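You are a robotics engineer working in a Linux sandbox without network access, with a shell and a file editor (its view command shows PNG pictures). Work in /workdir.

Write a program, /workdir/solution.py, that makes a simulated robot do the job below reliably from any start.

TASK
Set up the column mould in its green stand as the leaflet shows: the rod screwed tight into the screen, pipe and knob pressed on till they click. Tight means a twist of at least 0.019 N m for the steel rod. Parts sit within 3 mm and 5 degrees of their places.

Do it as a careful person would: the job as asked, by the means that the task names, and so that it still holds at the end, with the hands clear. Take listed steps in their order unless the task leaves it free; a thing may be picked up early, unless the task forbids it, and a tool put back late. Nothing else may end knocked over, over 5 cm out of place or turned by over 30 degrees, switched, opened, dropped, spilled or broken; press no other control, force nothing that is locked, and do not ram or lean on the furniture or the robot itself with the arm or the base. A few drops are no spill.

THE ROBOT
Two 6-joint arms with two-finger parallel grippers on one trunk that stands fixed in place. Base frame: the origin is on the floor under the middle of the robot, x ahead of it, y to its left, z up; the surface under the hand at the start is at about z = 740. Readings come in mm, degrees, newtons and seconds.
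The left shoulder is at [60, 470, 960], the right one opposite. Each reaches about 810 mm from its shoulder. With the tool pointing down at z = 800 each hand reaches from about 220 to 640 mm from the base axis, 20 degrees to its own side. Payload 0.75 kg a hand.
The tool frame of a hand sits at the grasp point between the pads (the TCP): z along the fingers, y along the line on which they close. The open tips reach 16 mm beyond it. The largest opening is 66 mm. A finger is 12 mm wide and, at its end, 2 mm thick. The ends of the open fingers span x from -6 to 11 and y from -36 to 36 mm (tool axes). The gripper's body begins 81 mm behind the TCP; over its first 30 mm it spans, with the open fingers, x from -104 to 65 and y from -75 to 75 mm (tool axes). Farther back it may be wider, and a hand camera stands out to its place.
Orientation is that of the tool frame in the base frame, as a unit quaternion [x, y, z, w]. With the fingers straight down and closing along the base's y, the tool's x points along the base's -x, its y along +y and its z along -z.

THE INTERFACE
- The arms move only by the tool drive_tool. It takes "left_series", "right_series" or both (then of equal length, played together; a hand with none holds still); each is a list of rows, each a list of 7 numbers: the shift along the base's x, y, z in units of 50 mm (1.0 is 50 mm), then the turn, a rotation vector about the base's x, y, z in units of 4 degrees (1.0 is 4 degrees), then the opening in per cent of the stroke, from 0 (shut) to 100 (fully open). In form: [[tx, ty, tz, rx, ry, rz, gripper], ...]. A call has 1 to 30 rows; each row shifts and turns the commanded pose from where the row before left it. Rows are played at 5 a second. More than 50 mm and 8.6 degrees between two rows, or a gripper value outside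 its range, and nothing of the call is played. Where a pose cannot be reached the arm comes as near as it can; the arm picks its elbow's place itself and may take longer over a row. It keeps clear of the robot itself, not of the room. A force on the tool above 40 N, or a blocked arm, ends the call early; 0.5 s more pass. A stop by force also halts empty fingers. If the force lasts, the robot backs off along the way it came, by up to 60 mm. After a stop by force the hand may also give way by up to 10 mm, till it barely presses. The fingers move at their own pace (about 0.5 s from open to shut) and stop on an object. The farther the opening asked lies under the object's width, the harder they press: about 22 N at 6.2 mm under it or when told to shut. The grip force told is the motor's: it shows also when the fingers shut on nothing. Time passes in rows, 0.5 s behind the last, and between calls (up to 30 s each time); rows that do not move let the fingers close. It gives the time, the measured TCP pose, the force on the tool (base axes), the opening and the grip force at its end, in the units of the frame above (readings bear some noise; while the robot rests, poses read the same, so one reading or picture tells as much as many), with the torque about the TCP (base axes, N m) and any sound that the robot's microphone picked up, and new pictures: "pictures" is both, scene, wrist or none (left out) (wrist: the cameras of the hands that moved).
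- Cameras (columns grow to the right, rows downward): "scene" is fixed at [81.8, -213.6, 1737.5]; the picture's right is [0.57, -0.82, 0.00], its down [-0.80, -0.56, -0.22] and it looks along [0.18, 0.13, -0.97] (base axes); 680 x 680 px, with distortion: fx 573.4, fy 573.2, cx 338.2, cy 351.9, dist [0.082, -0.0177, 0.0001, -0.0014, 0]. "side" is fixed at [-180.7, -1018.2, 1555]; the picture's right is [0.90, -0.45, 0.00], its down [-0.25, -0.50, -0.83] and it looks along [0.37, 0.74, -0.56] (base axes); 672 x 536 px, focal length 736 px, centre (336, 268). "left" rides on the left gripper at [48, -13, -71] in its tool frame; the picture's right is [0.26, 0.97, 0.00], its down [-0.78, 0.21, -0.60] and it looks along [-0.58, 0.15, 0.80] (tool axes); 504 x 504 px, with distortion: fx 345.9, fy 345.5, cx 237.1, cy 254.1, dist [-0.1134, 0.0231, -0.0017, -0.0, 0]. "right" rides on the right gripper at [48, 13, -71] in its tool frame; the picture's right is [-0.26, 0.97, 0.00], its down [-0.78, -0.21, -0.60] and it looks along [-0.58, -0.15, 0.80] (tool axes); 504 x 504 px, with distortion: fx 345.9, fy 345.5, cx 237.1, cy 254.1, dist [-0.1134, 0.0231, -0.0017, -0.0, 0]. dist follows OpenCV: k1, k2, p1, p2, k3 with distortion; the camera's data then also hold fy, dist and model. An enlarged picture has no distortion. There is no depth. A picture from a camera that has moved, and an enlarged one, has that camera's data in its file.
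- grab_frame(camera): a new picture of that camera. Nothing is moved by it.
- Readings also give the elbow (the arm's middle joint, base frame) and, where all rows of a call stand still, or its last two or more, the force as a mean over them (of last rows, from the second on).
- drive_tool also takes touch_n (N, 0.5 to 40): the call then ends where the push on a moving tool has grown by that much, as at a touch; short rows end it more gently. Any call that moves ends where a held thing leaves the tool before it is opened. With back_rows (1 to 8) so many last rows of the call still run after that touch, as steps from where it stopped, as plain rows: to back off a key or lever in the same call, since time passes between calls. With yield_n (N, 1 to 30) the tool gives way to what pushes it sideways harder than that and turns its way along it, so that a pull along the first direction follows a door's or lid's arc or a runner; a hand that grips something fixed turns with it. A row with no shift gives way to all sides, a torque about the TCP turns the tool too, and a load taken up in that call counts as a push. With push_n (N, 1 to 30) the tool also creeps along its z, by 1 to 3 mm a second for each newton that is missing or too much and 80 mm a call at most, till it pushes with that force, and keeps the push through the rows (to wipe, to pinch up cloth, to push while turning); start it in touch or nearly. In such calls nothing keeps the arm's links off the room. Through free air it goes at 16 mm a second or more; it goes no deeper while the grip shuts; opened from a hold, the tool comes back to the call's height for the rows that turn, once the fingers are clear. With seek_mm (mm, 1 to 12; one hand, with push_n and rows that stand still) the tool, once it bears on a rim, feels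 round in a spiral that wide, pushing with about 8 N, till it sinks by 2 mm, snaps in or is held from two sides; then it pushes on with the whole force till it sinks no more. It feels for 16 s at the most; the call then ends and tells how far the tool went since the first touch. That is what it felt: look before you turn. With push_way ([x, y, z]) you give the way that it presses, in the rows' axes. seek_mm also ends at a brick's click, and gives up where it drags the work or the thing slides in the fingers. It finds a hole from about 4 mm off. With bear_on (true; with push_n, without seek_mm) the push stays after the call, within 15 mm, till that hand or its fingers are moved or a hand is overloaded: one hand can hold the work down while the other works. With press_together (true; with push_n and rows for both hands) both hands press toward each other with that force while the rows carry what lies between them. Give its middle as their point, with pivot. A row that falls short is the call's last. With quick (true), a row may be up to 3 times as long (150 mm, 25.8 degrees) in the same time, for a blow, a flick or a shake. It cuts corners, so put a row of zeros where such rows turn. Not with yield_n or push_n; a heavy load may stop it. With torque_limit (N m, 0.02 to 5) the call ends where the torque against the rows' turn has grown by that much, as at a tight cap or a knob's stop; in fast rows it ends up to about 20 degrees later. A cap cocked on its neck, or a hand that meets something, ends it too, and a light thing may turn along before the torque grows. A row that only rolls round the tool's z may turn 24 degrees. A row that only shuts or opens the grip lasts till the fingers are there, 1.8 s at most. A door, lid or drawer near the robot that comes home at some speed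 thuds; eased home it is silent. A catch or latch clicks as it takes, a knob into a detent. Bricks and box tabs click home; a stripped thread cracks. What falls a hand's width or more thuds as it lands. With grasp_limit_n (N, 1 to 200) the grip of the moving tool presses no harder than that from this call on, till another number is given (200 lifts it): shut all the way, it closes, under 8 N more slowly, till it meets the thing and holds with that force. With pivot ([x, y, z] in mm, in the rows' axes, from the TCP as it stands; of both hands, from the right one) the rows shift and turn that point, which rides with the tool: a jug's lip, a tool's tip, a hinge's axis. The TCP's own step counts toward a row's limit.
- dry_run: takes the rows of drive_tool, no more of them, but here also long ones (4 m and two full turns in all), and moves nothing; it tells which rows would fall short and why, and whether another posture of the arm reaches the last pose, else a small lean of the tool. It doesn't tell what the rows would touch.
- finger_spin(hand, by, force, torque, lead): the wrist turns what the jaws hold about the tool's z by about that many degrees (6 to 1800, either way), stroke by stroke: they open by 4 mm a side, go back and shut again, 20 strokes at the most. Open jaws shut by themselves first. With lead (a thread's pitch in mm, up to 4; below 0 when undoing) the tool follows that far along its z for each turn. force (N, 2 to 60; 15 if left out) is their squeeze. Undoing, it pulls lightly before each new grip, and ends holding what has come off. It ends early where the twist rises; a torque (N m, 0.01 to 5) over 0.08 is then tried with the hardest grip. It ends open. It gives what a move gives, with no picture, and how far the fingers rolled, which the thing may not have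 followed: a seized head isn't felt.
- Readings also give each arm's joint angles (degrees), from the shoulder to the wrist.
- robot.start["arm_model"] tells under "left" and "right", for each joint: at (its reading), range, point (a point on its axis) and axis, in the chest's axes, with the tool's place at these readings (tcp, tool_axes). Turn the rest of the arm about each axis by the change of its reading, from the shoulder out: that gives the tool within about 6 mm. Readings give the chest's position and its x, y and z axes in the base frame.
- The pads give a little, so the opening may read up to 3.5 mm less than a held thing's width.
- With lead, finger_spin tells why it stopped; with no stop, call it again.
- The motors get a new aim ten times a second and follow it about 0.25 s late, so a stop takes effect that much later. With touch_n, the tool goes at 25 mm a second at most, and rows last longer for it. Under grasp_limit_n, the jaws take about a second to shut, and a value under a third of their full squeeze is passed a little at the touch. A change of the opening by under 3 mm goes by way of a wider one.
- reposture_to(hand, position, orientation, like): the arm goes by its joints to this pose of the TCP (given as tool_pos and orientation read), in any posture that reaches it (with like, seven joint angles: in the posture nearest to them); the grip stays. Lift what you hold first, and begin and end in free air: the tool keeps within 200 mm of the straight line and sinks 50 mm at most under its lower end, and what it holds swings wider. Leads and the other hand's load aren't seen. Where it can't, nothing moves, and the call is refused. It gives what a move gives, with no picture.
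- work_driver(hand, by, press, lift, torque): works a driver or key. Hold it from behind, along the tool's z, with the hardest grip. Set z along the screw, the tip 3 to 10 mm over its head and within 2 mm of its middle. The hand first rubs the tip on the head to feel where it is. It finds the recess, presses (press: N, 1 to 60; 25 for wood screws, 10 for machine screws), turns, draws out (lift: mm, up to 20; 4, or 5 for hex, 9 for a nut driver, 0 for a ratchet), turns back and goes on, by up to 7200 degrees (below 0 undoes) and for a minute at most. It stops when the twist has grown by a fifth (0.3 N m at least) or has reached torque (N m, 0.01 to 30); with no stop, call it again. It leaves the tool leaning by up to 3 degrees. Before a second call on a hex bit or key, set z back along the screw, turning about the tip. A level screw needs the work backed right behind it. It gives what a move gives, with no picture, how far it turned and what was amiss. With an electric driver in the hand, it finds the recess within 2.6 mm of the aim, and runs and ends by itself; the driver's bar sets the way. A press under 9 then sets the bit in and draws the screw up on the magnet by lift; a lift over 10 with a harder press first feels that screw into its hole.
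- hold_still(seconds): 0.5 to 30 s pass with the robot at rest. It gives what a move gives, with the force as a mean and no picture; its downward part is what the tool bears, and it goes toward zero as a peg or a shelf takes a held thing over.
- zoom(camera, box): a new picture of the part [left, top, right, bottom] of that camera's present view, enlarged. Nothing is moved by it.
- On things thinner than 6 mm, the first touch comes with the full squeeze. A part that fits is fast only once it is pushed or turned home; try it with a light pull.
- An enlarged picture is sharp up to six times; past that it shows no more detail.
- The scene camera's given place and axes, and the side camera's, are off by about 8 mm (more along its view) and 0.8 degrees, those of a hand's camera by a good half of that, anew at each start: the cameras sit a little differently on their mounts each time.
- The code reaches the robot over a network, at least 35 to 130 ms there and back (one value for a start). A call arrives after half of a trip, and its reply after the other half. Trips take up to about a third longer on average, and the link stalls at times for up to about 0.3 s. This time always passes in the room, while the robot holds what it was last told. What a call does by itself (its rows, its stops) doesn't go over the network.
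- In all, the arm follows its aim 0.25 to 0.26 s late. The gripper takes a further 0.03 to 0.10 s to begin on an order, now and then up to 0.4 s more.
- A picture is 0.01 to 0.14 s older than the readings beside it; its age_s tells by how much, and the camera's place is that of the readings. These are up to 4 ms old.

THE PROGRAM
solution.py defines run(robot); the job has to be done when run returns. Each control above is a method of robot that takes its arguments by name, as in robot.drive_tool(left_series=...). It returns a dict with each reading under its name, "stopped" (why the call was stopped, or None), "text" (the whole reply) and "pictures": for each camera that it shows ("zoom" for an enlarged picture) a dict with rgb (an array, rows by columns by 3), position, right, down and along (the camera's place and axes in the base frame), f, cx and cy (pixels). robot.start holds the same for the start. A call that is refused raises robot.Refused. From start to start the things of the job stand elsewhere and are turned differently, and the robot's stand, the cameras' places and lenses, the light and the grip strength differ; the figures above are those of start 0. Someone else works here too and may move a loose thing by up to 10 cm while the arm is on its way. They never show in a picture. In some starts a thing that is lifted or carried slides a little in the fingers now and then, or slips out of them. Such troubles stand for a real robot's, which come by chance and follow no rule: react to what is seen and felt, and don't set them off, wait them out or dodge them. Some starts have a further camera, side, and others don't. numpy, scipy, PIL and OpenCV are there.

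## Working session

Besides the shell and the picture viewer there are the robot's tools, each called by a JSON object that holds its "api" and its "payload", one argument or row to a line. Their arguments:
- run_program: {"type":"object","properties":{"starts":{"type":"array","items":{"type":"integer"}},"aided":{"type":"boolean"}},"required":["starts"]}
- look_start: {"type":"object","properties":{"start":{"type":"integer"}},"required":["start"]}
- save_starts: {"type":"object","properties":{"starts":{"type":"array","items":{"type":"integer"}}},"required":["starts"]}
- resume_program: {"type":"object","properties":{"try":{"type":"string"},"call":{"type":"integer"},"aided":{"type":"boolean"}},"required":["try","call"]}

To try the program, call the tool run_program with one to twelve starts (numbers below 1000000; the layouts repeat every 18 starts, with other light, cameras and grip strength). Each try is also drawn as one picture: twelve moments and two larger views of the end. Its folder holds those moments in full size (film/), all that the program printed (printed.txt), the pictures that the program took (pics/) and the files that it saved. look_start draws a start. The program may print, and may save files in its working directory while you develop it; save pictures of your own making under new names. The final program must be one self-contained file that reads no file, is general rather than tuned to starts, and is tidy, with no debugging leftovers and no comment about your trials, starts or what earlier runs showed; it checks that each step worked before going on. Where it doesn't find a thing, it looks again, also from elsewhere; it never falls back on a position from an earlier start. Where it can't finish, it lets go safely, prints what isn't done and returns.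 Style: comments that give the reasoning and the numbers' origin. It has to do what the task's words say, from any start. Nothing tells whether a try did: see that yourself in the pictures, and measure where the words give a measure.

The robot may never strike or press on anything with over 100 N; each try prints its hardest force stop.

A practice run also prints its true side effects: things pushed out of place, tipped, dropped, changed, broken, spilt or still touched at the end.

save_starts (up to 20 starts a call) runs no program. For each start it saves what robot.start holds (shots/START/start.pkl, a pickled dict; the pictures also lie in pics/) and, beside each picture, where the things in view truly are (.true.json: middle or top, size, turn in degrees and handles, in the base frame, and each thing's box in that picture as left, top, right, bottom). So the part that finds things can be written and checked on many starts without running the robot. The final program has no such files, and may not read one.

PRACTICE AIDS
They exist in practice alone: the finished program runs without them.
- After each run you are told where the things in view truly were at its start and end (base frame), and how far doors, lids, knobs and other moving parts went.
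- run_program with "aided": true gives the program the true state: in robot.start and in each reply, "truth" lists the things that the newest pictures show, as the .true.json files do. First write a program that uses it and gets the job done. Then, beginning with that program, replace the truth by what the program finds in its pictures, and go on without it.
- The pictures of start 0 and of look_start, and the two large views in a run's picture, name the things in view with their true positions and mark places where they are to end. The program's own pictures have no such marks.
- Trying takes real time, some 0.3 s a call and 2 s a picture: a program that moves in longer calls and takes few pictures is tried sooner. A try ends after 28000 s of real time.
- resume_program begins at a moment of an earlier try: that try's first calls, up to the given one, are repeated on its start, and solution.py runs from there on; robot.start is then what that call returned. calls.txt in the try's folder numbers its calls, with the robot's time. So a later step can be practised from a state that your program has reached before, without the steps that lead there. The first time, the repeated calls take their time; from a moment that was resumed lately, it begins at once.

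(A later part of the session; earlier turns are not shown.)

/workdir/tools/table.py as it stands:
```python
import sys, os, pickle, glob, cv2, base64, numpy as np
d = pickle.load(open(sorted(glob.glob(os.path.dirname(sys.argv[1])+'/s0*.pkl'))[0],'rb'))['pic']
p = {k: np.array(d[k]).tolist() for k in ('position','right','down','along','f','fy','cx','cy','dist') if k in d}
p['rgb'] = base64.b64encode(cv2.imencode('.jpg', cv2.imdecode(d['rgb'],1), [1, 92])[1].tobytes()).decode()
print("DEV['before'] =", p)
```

```bash
cd /workdir; for d in runs/066_*; do echo "== $d $(grep -c Done: $d/out.txt)"; grep -E "Trouble|FALLEN|DROPPED|!!" $d/out.txt | grep -vE "snap|thud|on purpose" | sed 's/  */ /g; s/array//' | cut -c1-150; done
```

```text
== runs/066_start120 14
[59] Trouble with the cup in the stand: the cup is not seen where it should be (t=107.3)
[65] FALLEN cup None cup [590.0, 240.0] z740.0 t0 y1.0
[419] DROPPED from [280.6 73.3 998.4]
[429] FALLEN pipe None pipe [283.0, 73.0] z740.0 t0 y71.0
[568] DROPPED from [ 400. -312.8 1001.1]
[575] FALLEN guide None guide [399.0, -314.0] z740.0 t0 y127.0
[661] DROPPED from [521.6 71.3 769.1]
[672] FALLEN collar None collar [525.0, 74.0] z740.0 t0 y-51.0
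[745] DROPPED from [ 248.1 -142.9 881.5]
[754] FALLEN knob None knob [255.0, -154.0] z740.0 t0 y-133.0
== runs/066_start121 10
[395] DROPPED from [410.5 103.1 998.5]
[413] FALLEN pipe (([386.5, 166.3, 766. ]), 111) pipe [380.0, 171.0] z732.0 t90 y-159.0
[473] !! drive_tool stopped=stopped in row 8 (left hand): the held thing left the tool; the commanded pose is now the measured one ['stopped in row 8 
[473] Trouble with the pipe in the cup: stopped in row 8 (left hand): the held thing left the tool; the commanded pose is now the measured one (t=684.
[491] FALLEN pipe (([321.1, 295.4, 766. ]), 103) pipe [315.0, 301.0] z730.0 t90 y-167.0
[669] DROPPED from [ 411.7 -282.1 999. ]
[676] FALLEN guide None guide [411.0, -283.0] z740.0 t0 y171.0
[766] DROPPED from [283.6 94.1 864.6]
[775] FALLEN collar (([265.6, 123.8, 765.4]), 148) collar [257.0, 127.0] z721.0 t69 y23.0
[797] !! drive_tool stopped=None ["left hand out of reach, approached as far as the arm can: row 1 (row 1: the arm would meet the robot's body; short 
[828] !! drive_tool stopped=None ["left hand out of reach, approached as far as the arm can: row 1 (row 1: the arm would meet the robot's body; short 
[845] Trouble with the collar in the guide: the fingers met something above the collar (t=1173.8)
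[853] FALLEN collar (([265.6, 123.8, 765.4]), 148) collar [257.0, 127.0] z721.0 t69 y23.0
[873] !! drive_tool stopped=None ["left hand out of reach, approached as far as the arm can: row 1 (row 1: the arm would meet the robot's body; short 
[873] Trouble with the collar in the guide: the fingers met something above the collar (t=1222.7)
[881] FALLEN collar (([265.6, 123.8, 765.4]), 148) collar [257.0, 127.0] z721.0 t69 y23.0
[901] !! drive_tool stopped=None ["left hand out of reach, approached as far as the arm can: row 1 (row 1: the arm would meet the robot's body; short 
[926] !! drive_tool stopped=None ["left hand out of reach, approached as far as the arm can: row 1 (row 1: the arm would meet the robot's body; short 
[951] Trouble with the collar in the guide: the fingers met something above the collar (t=1325.4)
[959] FALLEN collar (([265.6, 123.8, 765.4]), 148) collar [257.0, 127.0] z721.0 t69 y23.0
[981] !! drive_tool stopped=None ["left hand out of reach, approached as far as the arm can: row 1 (row 1: the arm would meet the robot's body; short 
[1029] Trouble with the collar in the guide: the fingers met something above the collar (t=1424.0)
[1037] FALLEN collar (([270.4, 130.6, 765.4]), 141) collar [262.0, 133.0] z719.0 t69 y32.0
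[1062] !! drive_tool stopped=None ["left hand out of reach, approached as far as the arm can: row 2 (row 2: the arm would meet the robot's body; short
[1070] !! drive_tool stopped=None ["left hand out of reach, approached as far as the arm can: row 1 (row 1: the arm would meet the robot's body; short
[1102] !! drive_tool stopped=None ["left hand out of reach, approached as far as the arm can: row 2 (row 2: the arm would meet the robot's body; short
[1107] Trouble with the collar in the guide: the fingers met something above the collar (t=1523.5)
== runs/066_start122 14
[383] DROPPED from [388.4 99.4 996.5]
[401] FALLEN pipe (([481.4, 82.1, 766. ]), 167) pipe [482.0, 83.0] z730.0 t90 y77.0
[431] !! drive_tool stopped=stopped in row 13 (left hand): the held thing left the tool; the commanded pose is now the measured one ['stopped in row 1
[431] Trouble with the pipe in the cup: stopped in row 13 (left hand): the held thing left the tool; the commanded pose is now the measured one (t=604
[451] FALLEN pipe (([266.4, 50.3, 766. ]), 166) pipe [267.0, 51.0] z735.0 t90 y-104.0
[455] !! drive_tool stopped=None ['left hand out of reach, approached as far as the arm can: row 1 (row 1: joint 2 at its end (1 is at the shoulder); 
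[644] DROPPED from [ 364.8 -243.6 940.3]
[651] FALLEN guide None guide [362.0, -246.0] z740.0 t0 y92.0
[741] DROPPED from [268.7 206.3 839.6]
[751] FALLEN collar (([297.5, 303.2, 765.4]), 92) collar [300.0, 299.0] z721.0 t69 y171.0
[872] DROPPED from [ 243.6 -235. 941.7]
[880] FALLEN knob None knob [243.0, -236.0] z740.0 t0 y-173.0
== runs/066_start123 12
[103] Trouble with the screen in the cup: the screen is not seen where it should be (t=148.3)
[110] FALLEN screen None screen [253.0, -160.0] z740.0 t0 y170.0
[394] DROPPED from [276.5 340.2 945.6]
[402] FALLEN pipe None pipe [279.0, 344.0] z740.0 t0 y-169.0
[495] !! drive_tool stopped=None ["left hand out of reach, approached as far as the arm can: row 1 (row 1: the arm can't take that pose from this post
[536] DROPPED from [ 337.6 -309.2 1002.1]
[543] FALLEN guide None guide [335.0, -308.0] z740.0 t0 y100.0
[633] DROPPED from [363.9 178.1 808. ]
[643] FALLEN collar (([418.6, 189.7, 765.4]), 11) collar [415.0, 197.0] z723.0 t69 y94.0
[762] DROPPED from [ 422.7 -145.9 830.5]
[781] FALLEN knob None knob [439.0, -133.0] z756.0 t0 y-134.0
[800] Trouble with the knob on the rod: the knob is not to be found (t=1122.5)
[818] FALLEN knob None knob [439.0, -133.0] z756.0 t0 y-134.0
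[837] Trouble with the knob on the rod: the knob is not to be found (t=1179.4)
[853] FALLEN knob None knob [439.0, -133.0] z756.0 t0 y-134.0
[872] Trouble with the knob on the rod: the knob is not to be found (t=1231.7)
[888] FALLEN knob None knob [439.0, -133.0] z756.0 t0 y-134.0
[907] Trouble with the knob on the rod: the knob is not to be found (t=1284.2)
[925] FALLEN knob None knob [439.0, -133.0] z756.0 t0 y-134.0
[944] Trouble with the knob on the rod: the knob is not to be found (t=1337.4)
== runs/066_start124 10
[385] DROPPED from [470.9 116.3 943.3]
[403] FALLEN pipe (([452.6, 187.5, 766. ]), 105) pipe [452.0, 188.0] z729.0 t90 y16.0
[596] DROPPED from [ 397.7 -338. 880.7]
[604] FALLEN guide None guide [395.0, -340.0] z740.0 t0 y106.0
[692] DROPPED from [328.7 184.7 807. ]
[702] FALLEN collar None collar [405.0, 129.0] z740.0 t180 y-80.0
[708] Trouble with the collar in the guide: the collar is not seen near its place (t=1042.7)
[715] FALLEN collar None collar [405.0, 129.0] z740.0 t180 y-80.0
[721] Trouble with the collar in the guide: the collar is not seen near its place (t=1093.3)
[728] FALLEN collar None collar [405.0, 129.0] z740.0 t180 y-80.0
[734] Trouble with the collar in the guide: the collar is not seen near its place (t=1145.6)
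[741] FALLEN collar None collar [405.0, 129.0] z740.0 t180 y-80.0
[747] Trouble with the collar in the guide: the collar is not seen near its place (t=1194.5)
[754] FALLEN collar None collar [405.0, 129.0] z740.0 t180 y-80.0
[760] Trouble with the collar in the guide: the collar is not seen near its place (t=1239.9)
== runs/066_start125 14
[430] DROPPED from [390.9 271.3 882.5]
[447] FALLEN pipe (([483.7, 303.4, 766. ]), 17) pipe [481.0, 305.0] z730.0 t90 y108.0
[634] DROPPED from [ 373.4 -117.2 998.8]
[642] FALLEN guide None guide [373.0, -118.0] z740.0 t0 y-27.0
[746] DROPPED from [484.8 -89.5 771. ]
[756] FALLEN collar None collar [481.0, -93.0] z740.0 t0 y148.0
[828] DROPPED from [ 288. -237.6 943.8]
[836] FALLEN knob None knob [287.0, -238.0] z740.0 t0 y165.0
== runs/066_start126 14
[409] DROPPED from [ 541.9 -473.8 1003.1]
[426] FALLEN pipe (([ 427.5, -502.5, 766. ]), 16) pipe [421.0, -507.0] z730.0 t90 y106.0
[492] Trouble with the pipe in the cup: the pipe slid down to the fingertips (t=718.2)
[496] FALLEN pipe None pipe [295.0, -494.0] z740.0 t0 y137.0
[514] !! drive_tool stopped=stopped in row 8 (right hand): the held thing left the tool; the commanded pose is now the measured one ['stopped in row 8
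[514] Trouble with the pipe in the cup: stopped in row 8 (right hand): the held thing left the tool; the commanded pose is now the measured one (t=751
[528] FALLEN pipe (([ 392.5, -482. , 766. ]), -174) pipe [386.0, -486.0] z729.0 t90 y95.0
[531] !! drive_tool stopped=None ["right hand out of reach, approached as far as the arm can: row 4 (row 4: the arm would meet the robot's body; short
[539] !! drive_tool stopped=None ['right hand out of reach, approached as far as the arm can: row 2 (row 2: joint 6 at its end (1 is at the shoulder);
[542] !! drive_tool stopped=None ['right hand out of reach, approached as far as the arm can: row 1 (row 1: joint 6 at its end (1 is at the shoulder);
[545] !! drive_tool stopped=None ['right hand out of reach, approached as far as the arm can: row 1 (row 1: joint 6 at its end (1 is at the shoulder);
[548] !! drive_tool stopped=None ['right hand out of reach, approached as far as the arm can: row 1 (row 1: joint 6 at its end (1 is at the shoulder);
[551] !! drive_tool stopped=None ['right hand out of reach, approached as far as the arm can: row 1 (row 1: joint 6 at its end (1 is at the shoulder);
[717] DROPPED from [ 286.9 -294.2 1002.7]
[724] FALLEN guide None guide [237.0, -250.0] z740.0 t0 y-136.0
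[815] DROPPED from [224.9 47.8 855.5]
[825] FALLEN collar None collar [218.0, 61.0] z740.0 t0 y-24.0
[897] DROPPED from [ 401.6 -409.6 941.7]
[905] FALLEN knob None knob [400.0, -409.0] z740.0 t0 y-20.0
== runs/066_start127 12
[423] DROPPED from [521.3 246.5 997.5]
[441] FALLEN pipe (([387.8, 274.9, 766. ]), 167) pipe [392.0, 274.0] z729.0 t90 y-103.0
[623] DROPPED from [ 281.2 -151.6 939.6]
[631] FALLEN guide None guide [280.0, -157.0] z740.0 t0 y99.0
[721] DROPPED from [ 543.1 -298.6 938.9]
[729] FALLEN collar None collar [534.0, -304.0] z740.0 t0 y90.0
[802] DROPPED from [ 298.1 -285.4 880.7]
[810] FALLEN knob None knob [287.0, -289.0] z740.0 t180 y-34.0
[820] Trouble with the knob on the rod: the knob is not seen where it should be (t=1193.5)
[826] FALLEN knob None knob [287.0, -289.0] z740.0 t180 y-34.0
[936] Trouble with the knob on the rod: the knob does not go in (t=1409.5)
[956] FALLEN knob None knob [452.0, -328.0] z740.0 t180 y-34.0
[966] Trouble with the knob on the rod: the knob is not seen where it should be (t=1482.8)
[972] FALLEN knob None knob [452.0, -328.0] z740.0 t180 y-34.0
[992] Trouble with the knob on the rod: the knob is not seen in the fingers (t=1533.2)
[1026] !! drive_tool stopped=None ['right hand out of reach, approached as far as the arm can: row 4 (row 4: joint 5 at its end (1 is at the shoulder)
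[1043] Trouble with the knob on the rod: the knob does not go in (t=1630.7)
```

```bash
cd /workdir && ls && wc -l src/*.py && cat build.sh && cat sum.sh
```

```text
__pycache__
brief.sh
build.sh
exp
old
pics
pics.sh
res.sh
runs
shots
show.sh
solution.py
src
start0
sum.sh
tmp
tools
  155 src/a_head.py
  249 src/b_vision.py
  353 src/c_arm.py
  109 src/d_find.py
  417 src/e_work.py
  444 src/f_job.py
 1727 total
#!/bin/bash
# usage: ./build.sh ["python lines"] ; env RESUME=runs/x/stateN.txt
cat src/[a-z]_*.py | sed 's/^    while steps and job.failures/    del steps[:DEV["done"]]\n&/' > solution.py
cat tools/dev.py >> solution.py
[ -n "$RESUME" ] && echo "DEV['resume'] = $(cat $RESUME)" >> solution.py && python3 tools/table.py $RESUME >> solution.py && grep -o "'calls': [0-9]*" $RESUME
echo "$1" >> solution.py
python3 -m py_compile solution.py
#!/bin/bash
for d in runs/$1_*; do echo "== $d: $(grep -c Done: $d/out.txt) done"; grep -E "Trouble|!!|Not done|Error|\['run'" $d/out.txt | grep -v "stops so far" | sed "s/drive_tool stopped=None//; s/approached as far as the arm can//; s/'run', //; s/'<lambda>', //; s/  */ /g" | cut -c1-190; done
```

```bash
cd /workdir && cat src/e_work.py
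```

```text
# ---------------------------------------------------------------- handling

PINCH = np.array([3.0, 0.0, 11.0])        # where the pads bear, in the tool frame
OVERVIEW = np.array([-22.0, 0.0, 90.0])   # likewise a point that the camera sees with room all round
FAR_VIEW = np.array([-87.0, 0.0, 240.0])  # and one that is far enough to leave the other hand room
# For each part: the height over its foot at which it is pinched, and its width there.
GRIPS = {"stand": (22.5, 8), "cup": (18, 58.6), "screen": (15, 14), "rod": (120, 8), "pipe": (95, 52),
         "guide": (11, 58.6), "collar": (32, 59), "knob": (14, 28)}
# How far the hand may lean: beyond 50 degrees its camera meets the table. At the mould the camera
# must also see where the part goes, and with the pipe the palm must pass by the rod.
ANY_LEAN = (0, 50)
LEANS = {"stand": ANY_LEAN, "cup": ANY_LEAN, "screen": (0, 30), "rod": (0, 15), "pipe": (30, 45),
         "guide": (0, 25), "collar": (0, 45), "knob": (0, 45)}
# The robot's own deck as a huge cylinder (x, y, radius, top): its front edge is at x = 175.
DECK = (175 - 1e5, 0, 1e5, 835)
# How far parked arms are swung in turn: only inward, as a wall may stand right beside the robot.
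BEARINGS = (0, 45, 20)
LEAST_DEPTH = 6    # of a grip (mm) that is fit for carrying
DETOUR = 12        # the cost, like those of strain and crowding, of first standing a part elsewhere
HOPELESS = 100     # likewise that of a pose out of reach, or with more than the fingertips in something
GOOD_MATCH = 0.62  # least share of a fitted outline that must lie on edges
SURE_MATCH = 0.72  # the same where something else might pass for the part


def opening(name):
    """The opening that leaves 8 mm on each side of a part, as far as the stroke allows."""
    return min(STROKE, GRIPS[name][1] + 16)


def measure(view, guess, others=(), **freedom):
    """A part as a picture shows it; it has to show."""
    body, share = fit(view, guess, others, **freedom)
    if share < GOOD_MATCH:
        raise Trouble(f"the {guess.name} is not seen where it should be")
    return body


def seek(view, guess, others=()):
    """Roughly where a part is that may be 20 mm off at either end."""
    guesses = [guess, *(guess.turned(5 * level(a), guess.foot) for a in range(0, 360, 60))]
    return max((fit(view, g, others, slack=16, height=10) for g in guesses), key=lambda found: found[1])[0]


def refine(view, guess, others=(), **freedom):
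    """A part as a picture shows it, or as it was known if too little of it shows."""
    body, share = fit(view, guess, others, **freedom)
    return guess if share < GOOD_MATCH else body


class Bench:
    """Both arms, and a rough map of what stands on the table.

    Ways, grips and places are chosen by costs. Each term is scaled to be 1 where a thing begins to
    be awkward, and its power tells how soon that turns into a limit.
    """

    def __init__(self, robot):
        self.sounds = []         # each snap of a fit that takes, and each pop of one that lets go
        self.arms = Arm(robot, "left", self.sounds), Arm(robot, "right", self.sounds)
        self.things = {}         # the map: what stands loose on the table, by name
        self.built = ["stand"]   # the mould so far
        self.bias = np.zeros(3)  # what the scene camera's places are off by
        self.room = None         # how far each point of the area is from the table's edge or a strange thing
        self.before = None       # the scene camera's last picture before the present failures
        self.failures = 0        # of the present step
        self.shunned = []        # the hands' axes at those failures

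    # ---- the map

    def park(self, bearing=0):
        """Takes both hands to the sides, from where they hide nothing from the scene camera."""
        for arm in self.arms:
            pos = arm.shoulder + 260 * level(arm.sign * bearing) + 80 * UP
            if norm(arm.pos - pos) > 30:
                self.travel(arm, pos, downward(arm.sign * bearing))
                arm.unwind()

    def scene(self):
        return Colours(View(self.arms[0].call("grab_frame", camera="scene")["pictures"]["scene"]), MIDDLE)

    def survey(self, wanted):
        """Renews the map. If the wanted thing does not show, the hands move and look too."""
        wanted = "holder" if wanted == "rod" else wanted
        taken = self.built[1:] + [arm.load.name for arm in self.arms if arm.load]
        names = [name for name in ["holder", *ORDER] if name not in ["rod", *taken]]
        for bearing in BEARINGS:
            self.park(bearing)
            scene = self.scene()
            seen = {name: body for name in names if (body := scene.find(name, AREA))}
            self.things |= {name: body.moved(self.bias) for name, body in seen.items()}
            self.room = scene.room(seen.values())
            if not bearing and not (self.failures and self.before):
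                self.before = scene
            for arm in self.arms:
                vacant = AREA[self.gaps(AREA, but=wanted) > 0]
                if wanted not in seen and (body := Colours(arm.look(), MIDDLE).find(wanted, vacant)):
                    self.things[wanted] = seen[wanted] = body
            if "holder" in seen and "rod" not in taken:
                self.things["rod"] = Body("rod", self.things["holder"].at(16), UP)
            if wanted in seen:
                return
        raise Trouble(f"the {wanted} is not to be found")

    def fallen(self, name):
        """A part as it lies, if the scene camera shows that it has fallen on its side."""
        self.park()
        scene, best, least = self.scene(), None, SURE_MATCH
        for middle, way in scene.patches(name, self.before):
            guesses = [lying(name, middle, way + a) for a in range(0, 360, 360 if name == "pipe" else 30)]
            view = View(self.arms[0].call("zoom", camera="scene", box=scene.view.box(guesses))["pictures"]["zoom"])
            for guess in [Body(name, middle, UP), *guesses]:
                body, share = fit(view, guess, slack=12, height=8, tilt=5)
                if share > least:
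                    best, least = body, share
        if best and angle(best.axis, UP) > 45:
            return lying(name, best.at(HEIGHT[name] / 2) + self.bias, heading(best.axis))
        return None

    def gaps(self, places, but=None):
        """How far (mm) it is from places on the table to the nearest thing."""
        gaps = [norm(places - body.foot) - FOOTPRINT[name][1] for name, body in self.things.items() if name != but]
        return np.min([np.full(places.shape[:-1], np.inf), *gaps], 0)

    def mould(self):
        """The mould so far, where the map has it."""
        return Body("mould to " + self.built[-1], self.things["stand"].foot, UP)

    def obstacles(self, place=None, name=None):
        """Upright cylinders (x, y, radius, top), but for those at a place or of a name."""
        bodies = [*self.things.values(), *(self.mould().seat(part) for part in self.built[1:])]
        steps = {"stand": [(70, 12), (40, 24)], "holder": [(64, 16), (18, 48)]}
        return np.array([DECK] + [
            (*body.foot[:2], radius, body.foot[2] + height)
            for body in bodies if body.name != name and (place is None or norm((body.foot - place)[:2]) > 25)
            for radius, height in steps.get(body.name, [(RADIUS[body.name], HEIGHT[body.name])])])

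    # ---- moving about

    def crowding(self, arm, pos, rot, width, obstacles):
        """0 where a pose leaves 35 mm of room, 1 at about 20 mm (the map's error), then soaring."""
        balls = arm.balls(pos, rot, width)[:, None]
        aside = norm(balls[..., :2] - obstacles[:, :2]) - obstacles[:, 2]
        gap = np.hypot(np.maximum(aside, 0), np.maximum(balls[..., 2] - obstacles[:, 3], 0)) - balls[..., 3]
        return (max(35 - gap.min(), 0) / 15) ** 4

    def rise(self, body):
        """How far a part must be lifted to be well clear of what it stands in or on."""
        tops = [top for x, y, _, top in self.obstacles(name=body.name) if norm(body.foot[:2] - (x, y)) <= 25]
        return max([TABLE, *tops]) + 28 - body.foot[2]

    def stance(self, arm, body, lean):
        """The cost and tool axes of the best yaw for pinching a part and rising with it."""
        radial, rise, options = heading(body.foot - arm.shoulder), self.rise(body), []
        obstacles = self.obstacles(body.foot, body.name)
        liked = 45 * (body.name == "rod")  # with the rod the hand must have room to turn
        for yaw in range(-105, 106, 15):
            rot = downward(radial + yaw, lean)
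            pos = body.at(GRIPS[body.name][0]) - rot @ PINCH
            cost = arm.strain(pos, rot) + 0.5 * arm.strain(pos + UP * rise, rot)
            cost += ((yaw - liked) / (50 if liked else 120)) ** 2 + (lean / 40) ** 2
            cost += sum(1.5 * np.exp(-(norm(turn_of(rot @ bad.T)) / 25) ** 2) for bad in self.shunned)
            cost += self.crowding(arm, pos, rot, opening(body.name), obstacles)
            cost += self.crowding(arm, body.at(HEIGHT[body.name]) - rot @ OVERVIEW, rot, STROKE, obstacles)
            options.append((cost, rot))
        return min(options, key=lambda option: option[0])

    def plan(self, start, goal=None, dislike=lambda arm: 0):
        """The cost, arm and first tool axes of the best way to carry a part to a goal, or just to take it."""
        options, (least, most) = [], LEANS[start.name] if goal else ANY_LEAN
        for arm in self.arms:
            for lean in range(least, most + 1, 5):
                cost, rot = self.stance(arm, start, lean)
                cost += (self.stance(arm, goal, lean)[0] if goal else cost) + dislike(arm)
                options.append((cost, arm, rot))
        return min(options, key=lambda option: option[0])

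    def travel(self, arm, pos, rot):
        """Goes to a pose in free air by the lowest and shortest way that is clear."""
        def yaw(p, r):
            radial = heading(p - arm.shoulder)
            return radial + (heading(r[:, 1]) - 90 - radial + 180) % 360 - 180

        spin = UP * (yaw(pos, rot) - yaw(arm.pos, arm.rot))
        rest = turn_of(turn(-spin) @ rot @ arm.rot.T)
        shares = np.linspace(0, 1, 3 + int(max(norm(pos - arm.pos) / 30, norm(spin) / 20)))
        rots = [turn(s * spin) @ turn(s * rest) @ arm.rot for s in shares]
        side, obstacles, options = unit(np.cross(UP, pos - arm.pos)), self.obstacles(), []
        for top in min(pos[2], arm.pos[2]) + np.arange(0, 330, 40):
            for bulge in (0, 70, -70, 140, -140):
                path = []
                for s, r in zip(shares, rots):
                    p = arm.pos + s * (pos - arm.pos) + side * bulge * np.sin(np.pi * s)
                    p[2] = max(p[2], top)
                    wrist = p - HAND * r[:, 2] - arm.shoulder  # it is kept short of the stretched arm's 606 mm
                    p[:2] -= unit(wrist[:2]) * max(norm(wrist[:2]) - np.sqrt(max(590 ** 2 - wrist[2] ** 2, 0)), 0)
                    path.append((p, r))
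                points = np.array([arm.pos, *(p for p, _ in path), pos])
                cost = norm(np.diff(points, axis=0)).sum() / 300
                cost += sum(self.crowding(arm, p, r, arm.width, obstacles) + 0.1 * arm.strain(p, r) for p, r in path)
                options.append((cost, path))
        path = min(options, key=lambda option: option[0])[1]
        # The arm's sag changes with its reach, and is read anew after each leg.
        for end in range((len(path) - 1) % 6 + 1, len(path) + 1, 6):
            arm.follow(path[max(end - 6, 0):end], pace=32)
        arm.move(pos, rot)

    def viewpoint(self, arm, pos, rot, body):
        """The place near pos from which the camera best sees a body, 20 mm off or not, past fingers and load."""
        best, least, obstacles = pos, np.inf, self.obstacles(body.foot)
        for aside in (0, 50, -50, 100, -100):
            for back in (0, 25, -25, 50, -50, 85, 120, 160):
                p = pos + back * unit(np.cross(UP, rot[:, 1])) + aside * rot[:, 1]
                cost = norm(p - pos) / 30 / (1 + self.failures) ** 2
                cost += self.crowding(arm, p, rot, arm.width, obstacles) + 0.3 * arm.strain(p, rot)
                if cost < least:
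                    view, load = arm.view(arm.picture, (p, rot)), arm.load.moved(p, rot)
                    cost += np.mean([doubt(view, body.moved(20 * level(a)), [load]) for a in (0, 90, 180, 270)])
                if cost < least:
                    best, least = p, cost
        return best

    # ---- looking with a hand

    def sight(self, arm, view, name, others=()):
        """Finds a thing anew round its place on the map, as someone may have moved it by 10 cm."""
        place = self.things[name].foot
        near = grid(place - 130, place + 130, 4)
        known = self.mould() if name == "stand" else self.things[name]
        likely = [known, *(known.moved(body.foot - place) for body, _ in Colours(view, near).spot(name, near))]
        best, least = None, GOOD_MATCH
        for guess in likely + [known.moved(22 * level(a)) for a in range(0, 360, 60)]:
            if least > (0.9 if guess in likely else 0.75):
                break
            body, share = fit(view, guess, others, slack=20, height=15)
            if share > least:
                best, least = body, share
        if not best:
            raise Trouble(f"the {name} is not seen near its place")
        best = arm.level_by(refine(arm.look_closely(best), best, others, slack=3, tilt=2))
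        self.things[name] = Body(name, np.r_[best.foot[:2], TABLE], UP)
        return best

    def overlook(self, arm, body, rot):
        """Takes the open hand to where it has a part in full view."""
        arm.grip = STROKE
        self.travel(arm, body.at(HEIGHT[body.name]) - rot @ OVERVIEW, rot)

    def check_load(self, arm, view=None, others=()):
        """Measures how the load lies in the fingers: it may have slid, or swung about the pinch. Gives it."""
        held, best, least = arm.from_tool(arm.load), None, GOOD_MATCH
        if arm.width < GRIPS[held.name][1] - 6:
            raise Trouble(f"the {held.name} slipped out of the fingers")
        view = view or arm.look_closely(held)
        for degrees, slide in product((0, 12, -12, 24, -24), np.arange(0, np.clip(arm.depth() + 2, 1, 35), 10)):
            if least > 0.97 or best and abs(degrees) > 12:
                break
            guess = held.moved(-slide * held.axis).turned(degrees * arm.rot[:, 1], arm.pos + arm.rot @ PINCH)
            body, share = fit(view, guess, others, slack=6)
            if share > least:
                best, least = body, share + 0.1  # a less likely guess must match clearly better
        if not best:
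            raise Trouble(f"the {held.name} is not seen in the fingers")
        arm.load = arm.to_tool(best)
        return best

    # ---- taking and leaving

    def pinch(self, arm, body, jaws=PINCH):
        """Feeds the open fingers down round a part, and shuts them."""
        height, width = GRIPS[body.name]
        if arm.feed(jaws, body, height, step=5) > height + 4:
            raise Trouble(f"the fingers met something above the {body.name}")
        for _ in range(3):
            miss = body.offset(arm.pos + arm.rot @ jaws)[0]
            if norm(miss) > 1.3:
                arm.nudge(jaws, -0.8 * miss)
        arm.set_grip(0)
        if abs(arm.width + 1.5 - width) > 4.5:  # the pads give by up to 3.5 mm
            raise Trouble(f"the fingers missed the {body.name}")

    def regrip(self, arm, body, others):
        """Pinches a part that stands between the open fingers or just under them. Gives it as seen."""
        body = measure(arm.look_closely(body), body, others, slack=6, height=3, tilt=1.5)
        arm.move(body.at(GRIPS[body.name][0] + 1) - arm.rot @ PINCH, pace=8)
        self.pinch(arm, body)
        return body

    def hover(self, arm, body, rot, others=(), jaws=PINCH):
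        """Brings the open fingers over a part that has been sighted. Gives it as seen from there."""
        arm.grip = opening(body.name)
        arm.move(body.at(HEIGHT[body.name] + 30) - rot @ jaws, rot, pace=15)
        with suppress(Trouble):
            return measure(arm.look_closely(body), body, others, slack=8)
        body = seek(arm.look(), body, others)  # the hand may be farther off than usual
        return measure(arm.look_closely(body), body, others)

    def grasp(self, arm, body, rot, others=(), jaws=PINCH):
        """Comes down on a part that has been sighted, and pinches it. Gives it as last seen."""
        body = self.hover(arm, body, rot, others, jaws)
        rot = swing(UP, body.axis) @ rot
        arm.move(body.at(HEIGHT[body.name] + 15) - rot @ jaws, rot, pace=8)
        if body.name == "rod":  # on its long way down, each degree of error would shift the pinch by 1.5 mm
            arm.feed(jaws, body, GRIPS["rod"][0] + 12, step=8)
            return self.regrip(arm, body, others)
        self.pinch(arm, body, jaws)
        return body

    def pick(self, arm, name, rot):
        """Takes a loose part and lifts it clear of the table, or the rod of its 32 mm deep hole."""
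        self.overlook(arm, self.things[name], rot)
        if name == "rod":
            others = [self.sight(arm, arm.look(), "holder")]
            body = measure(arm.view(arm.picture), Body(name, others[0].at(16), UP), others, slack=8, height=5)
        else:
            others, body = [], self.sight(arm, arm.look(), name)
        body = self.grasp(arm, body, rot, others)
        arm.load = arm.to_tool(body)
        del self.things[name]
        arm.move(arm.pos + UP * (50 if name == "rod" else 25), pace=8)
        self.check_load(arm)
        if arm.depth() < LEAST_DEPTH:
            self.set_down(arm, body)
            raise Trouble(f"the {name} slid down to the fingertips")

    def release(self, arm, gap=18):
        """Opens the fingers by that much."""
        arm.load = None
        arm.set_grip(min(STROKE, arm.width + gap))

    def above(self, arm, base):
        """The pose at which the load hangs well clear over the mould or the holder."""
        seat = base.seat(arm.load.name)
        return arm.holding(seat, self.rise(seat), self.stance(arm, seat, arm.lean())[1])

    def carry_over(self, arm, name):
        """Brings the load over the stand or the holder, and gives that as the hand sees it."""
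        base = self.mould() if name == "stand" else self.things[name]
        pos, rot = self.above(arm, base)
        self.travel(arm, self.viewpoint(arm, pos, rot, base), rot)
        view = arm.look()
        return self.sight(arm, view, name, [self.check_load(arm, view)])

    def free_place(self, arm, name, dislike):
        """Where a hand can best stand a part, so that it can be brought to the mould from there."""
        places, room = (AREA + self.bias)[::6, ::6].reshape(-1, 3), self.room[::6, ::6].ravel()
        # Wanted: room for the fingers, room for the hand between it and other things, and an easy reach.
        costs = (np.maximum(RADIUS[name] + 45 - room, 0) / 10) ** 2 + norm(places - arm.pos) / 200
        costs += (np.maximum(RADIUS[name] + 120 - self.gaps(places), 0) / 55) ** 4 + dislike(places)
        costs += (np.maximum(norm((places - arm.shoulder)[:, :2]) - 450 - 3 * arm.lean(), 0) / 60) ** 2
        seat = self.mould().seat(name)
        best, least, ideal = None, np.inf, self.plan(seat, seat)[0] / 2
        for cost, place in sorted(zip(costs, places), key=lambda option: option[0]):
            spot = Body(name, place, UP)
            if cost < least:
                cost += self.stance(arm, spot, arm.lean())[0]
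            if cost < least:
                cost += min(self.plan(spot, seat)[0] - ideal, DETOUR)
            if cost < least:
                best, least = spot, cost
        return best

    def put_down(self, arm, dislike=lambda places: 0):
        """Stands the load on a free place, or the rod in its holder."""
        name = arm.load.name
        if name == "rod":
            spot = Body(name, self.carry_over(arm, "holder").at(16), UP)
            arm.poise(spot, 45)
            arm.feed(arm.load.foot, spot, 20)
            arm.stir(UP * -10, 2.5)  # the shoulder above the thread catches on the hole's edge
        else:
            spot = self.free_place(arm, name, dislike)
            self.travel(arm, *arm.holding(spot, 30, self.stance(arm, spot, arm.lean())[1]))
            with suppress(Trouble):  # seen or not, it has to be put down
                self.check_load(arm)
            arm.poise(spot, 18)
        self.set_down(arm, spot)

    def set_down(self, arm, spot):
        """Lowers the load on to a spot right under it, and lets go."""
        step = norm((arm.pos - arm.shoulder)[:2]) / 80  # the arm is stiffer near its shoulder
        if arm.feed(arm.load.foot, spot, -30, force=1, step=step) > 20:
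            raise Trouble(f"the {spot.name} could not be put down")
        self.release(arm)
        self.things[spot.name] = spot
        arm.move(arm.pos + UP * (HEIGHT[spot.name] - GRIPS[spot.name][0] + 35), pace=10)

    def stand_up(self, body):
        """Pinches a fallen part from its top end with a leaning hand, which then leans over the other way."""
        name, height, options = body.name, GRIPS[body.name][0], []
        self.things.pop(name, None)
        upright = Body(name, np.r_[body.foot[:2], TABLE], UP)
        # Leaning back by over 45 degrees, the hand's motor would hang lower than the foot of a short part.
        tilt, back = round(angle(body.axis, UP)), 75 if name == "pipe" else 45
        ends = [body, Body(name, body.at(HEIGHT[name]), -body.axis)] if name == "pipe" else [body]
        for arm, part, lean in product(self.arms, ends, range(45, tilt - back - 1, -10)):
            rot = downward(heading(-part.axis), lean)
            pos = part.at(height) - rot @ PINCH
            cost = arm.strain(pos, rot) + self.crowding(arm, pos, rot, opening(name), self.obstacles())
            cost += (angle(arm.shoulder - pos, part.axis) / 115) ** 12  # the last joint cannot go right round
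            options.append((cost + self.stance(arm, upright, lean - tilt)[0], arm, part, lean, rot))
        cost, arm, body, lean, rot = min(options, key=lambda option: option[0])
        if cost > HOPELESS:
            raise Trouble(f"the {name} has fallen where no hand can stand it up")
        arm.grip = STROKE
        self.travel(arm, body.at(height) + UP * RADIUS[name] - rot @ OVERVIEW, rot)
        for _ in range(2):  # the second look is from right above
            body = seek(arm.look(), body)
            body = measure(arm.look_closely(body), body)
            arm.grip, rot = opening(name), downward(heading(-body.axis), lean)
            arm.move(body.at(height) + UP * (RADIUS[name] + 25) - rot @ PINCH, rot, pace=10)
        self.pinch(arm, Body(name, body.at(height) - UP * height, UP))
        arm.load = arm.to_tool(body)
        arm.move(arm.pos + UP * (height + 30), pace=10)
        self.check_load(arm)
        self.put_down(arm)
```

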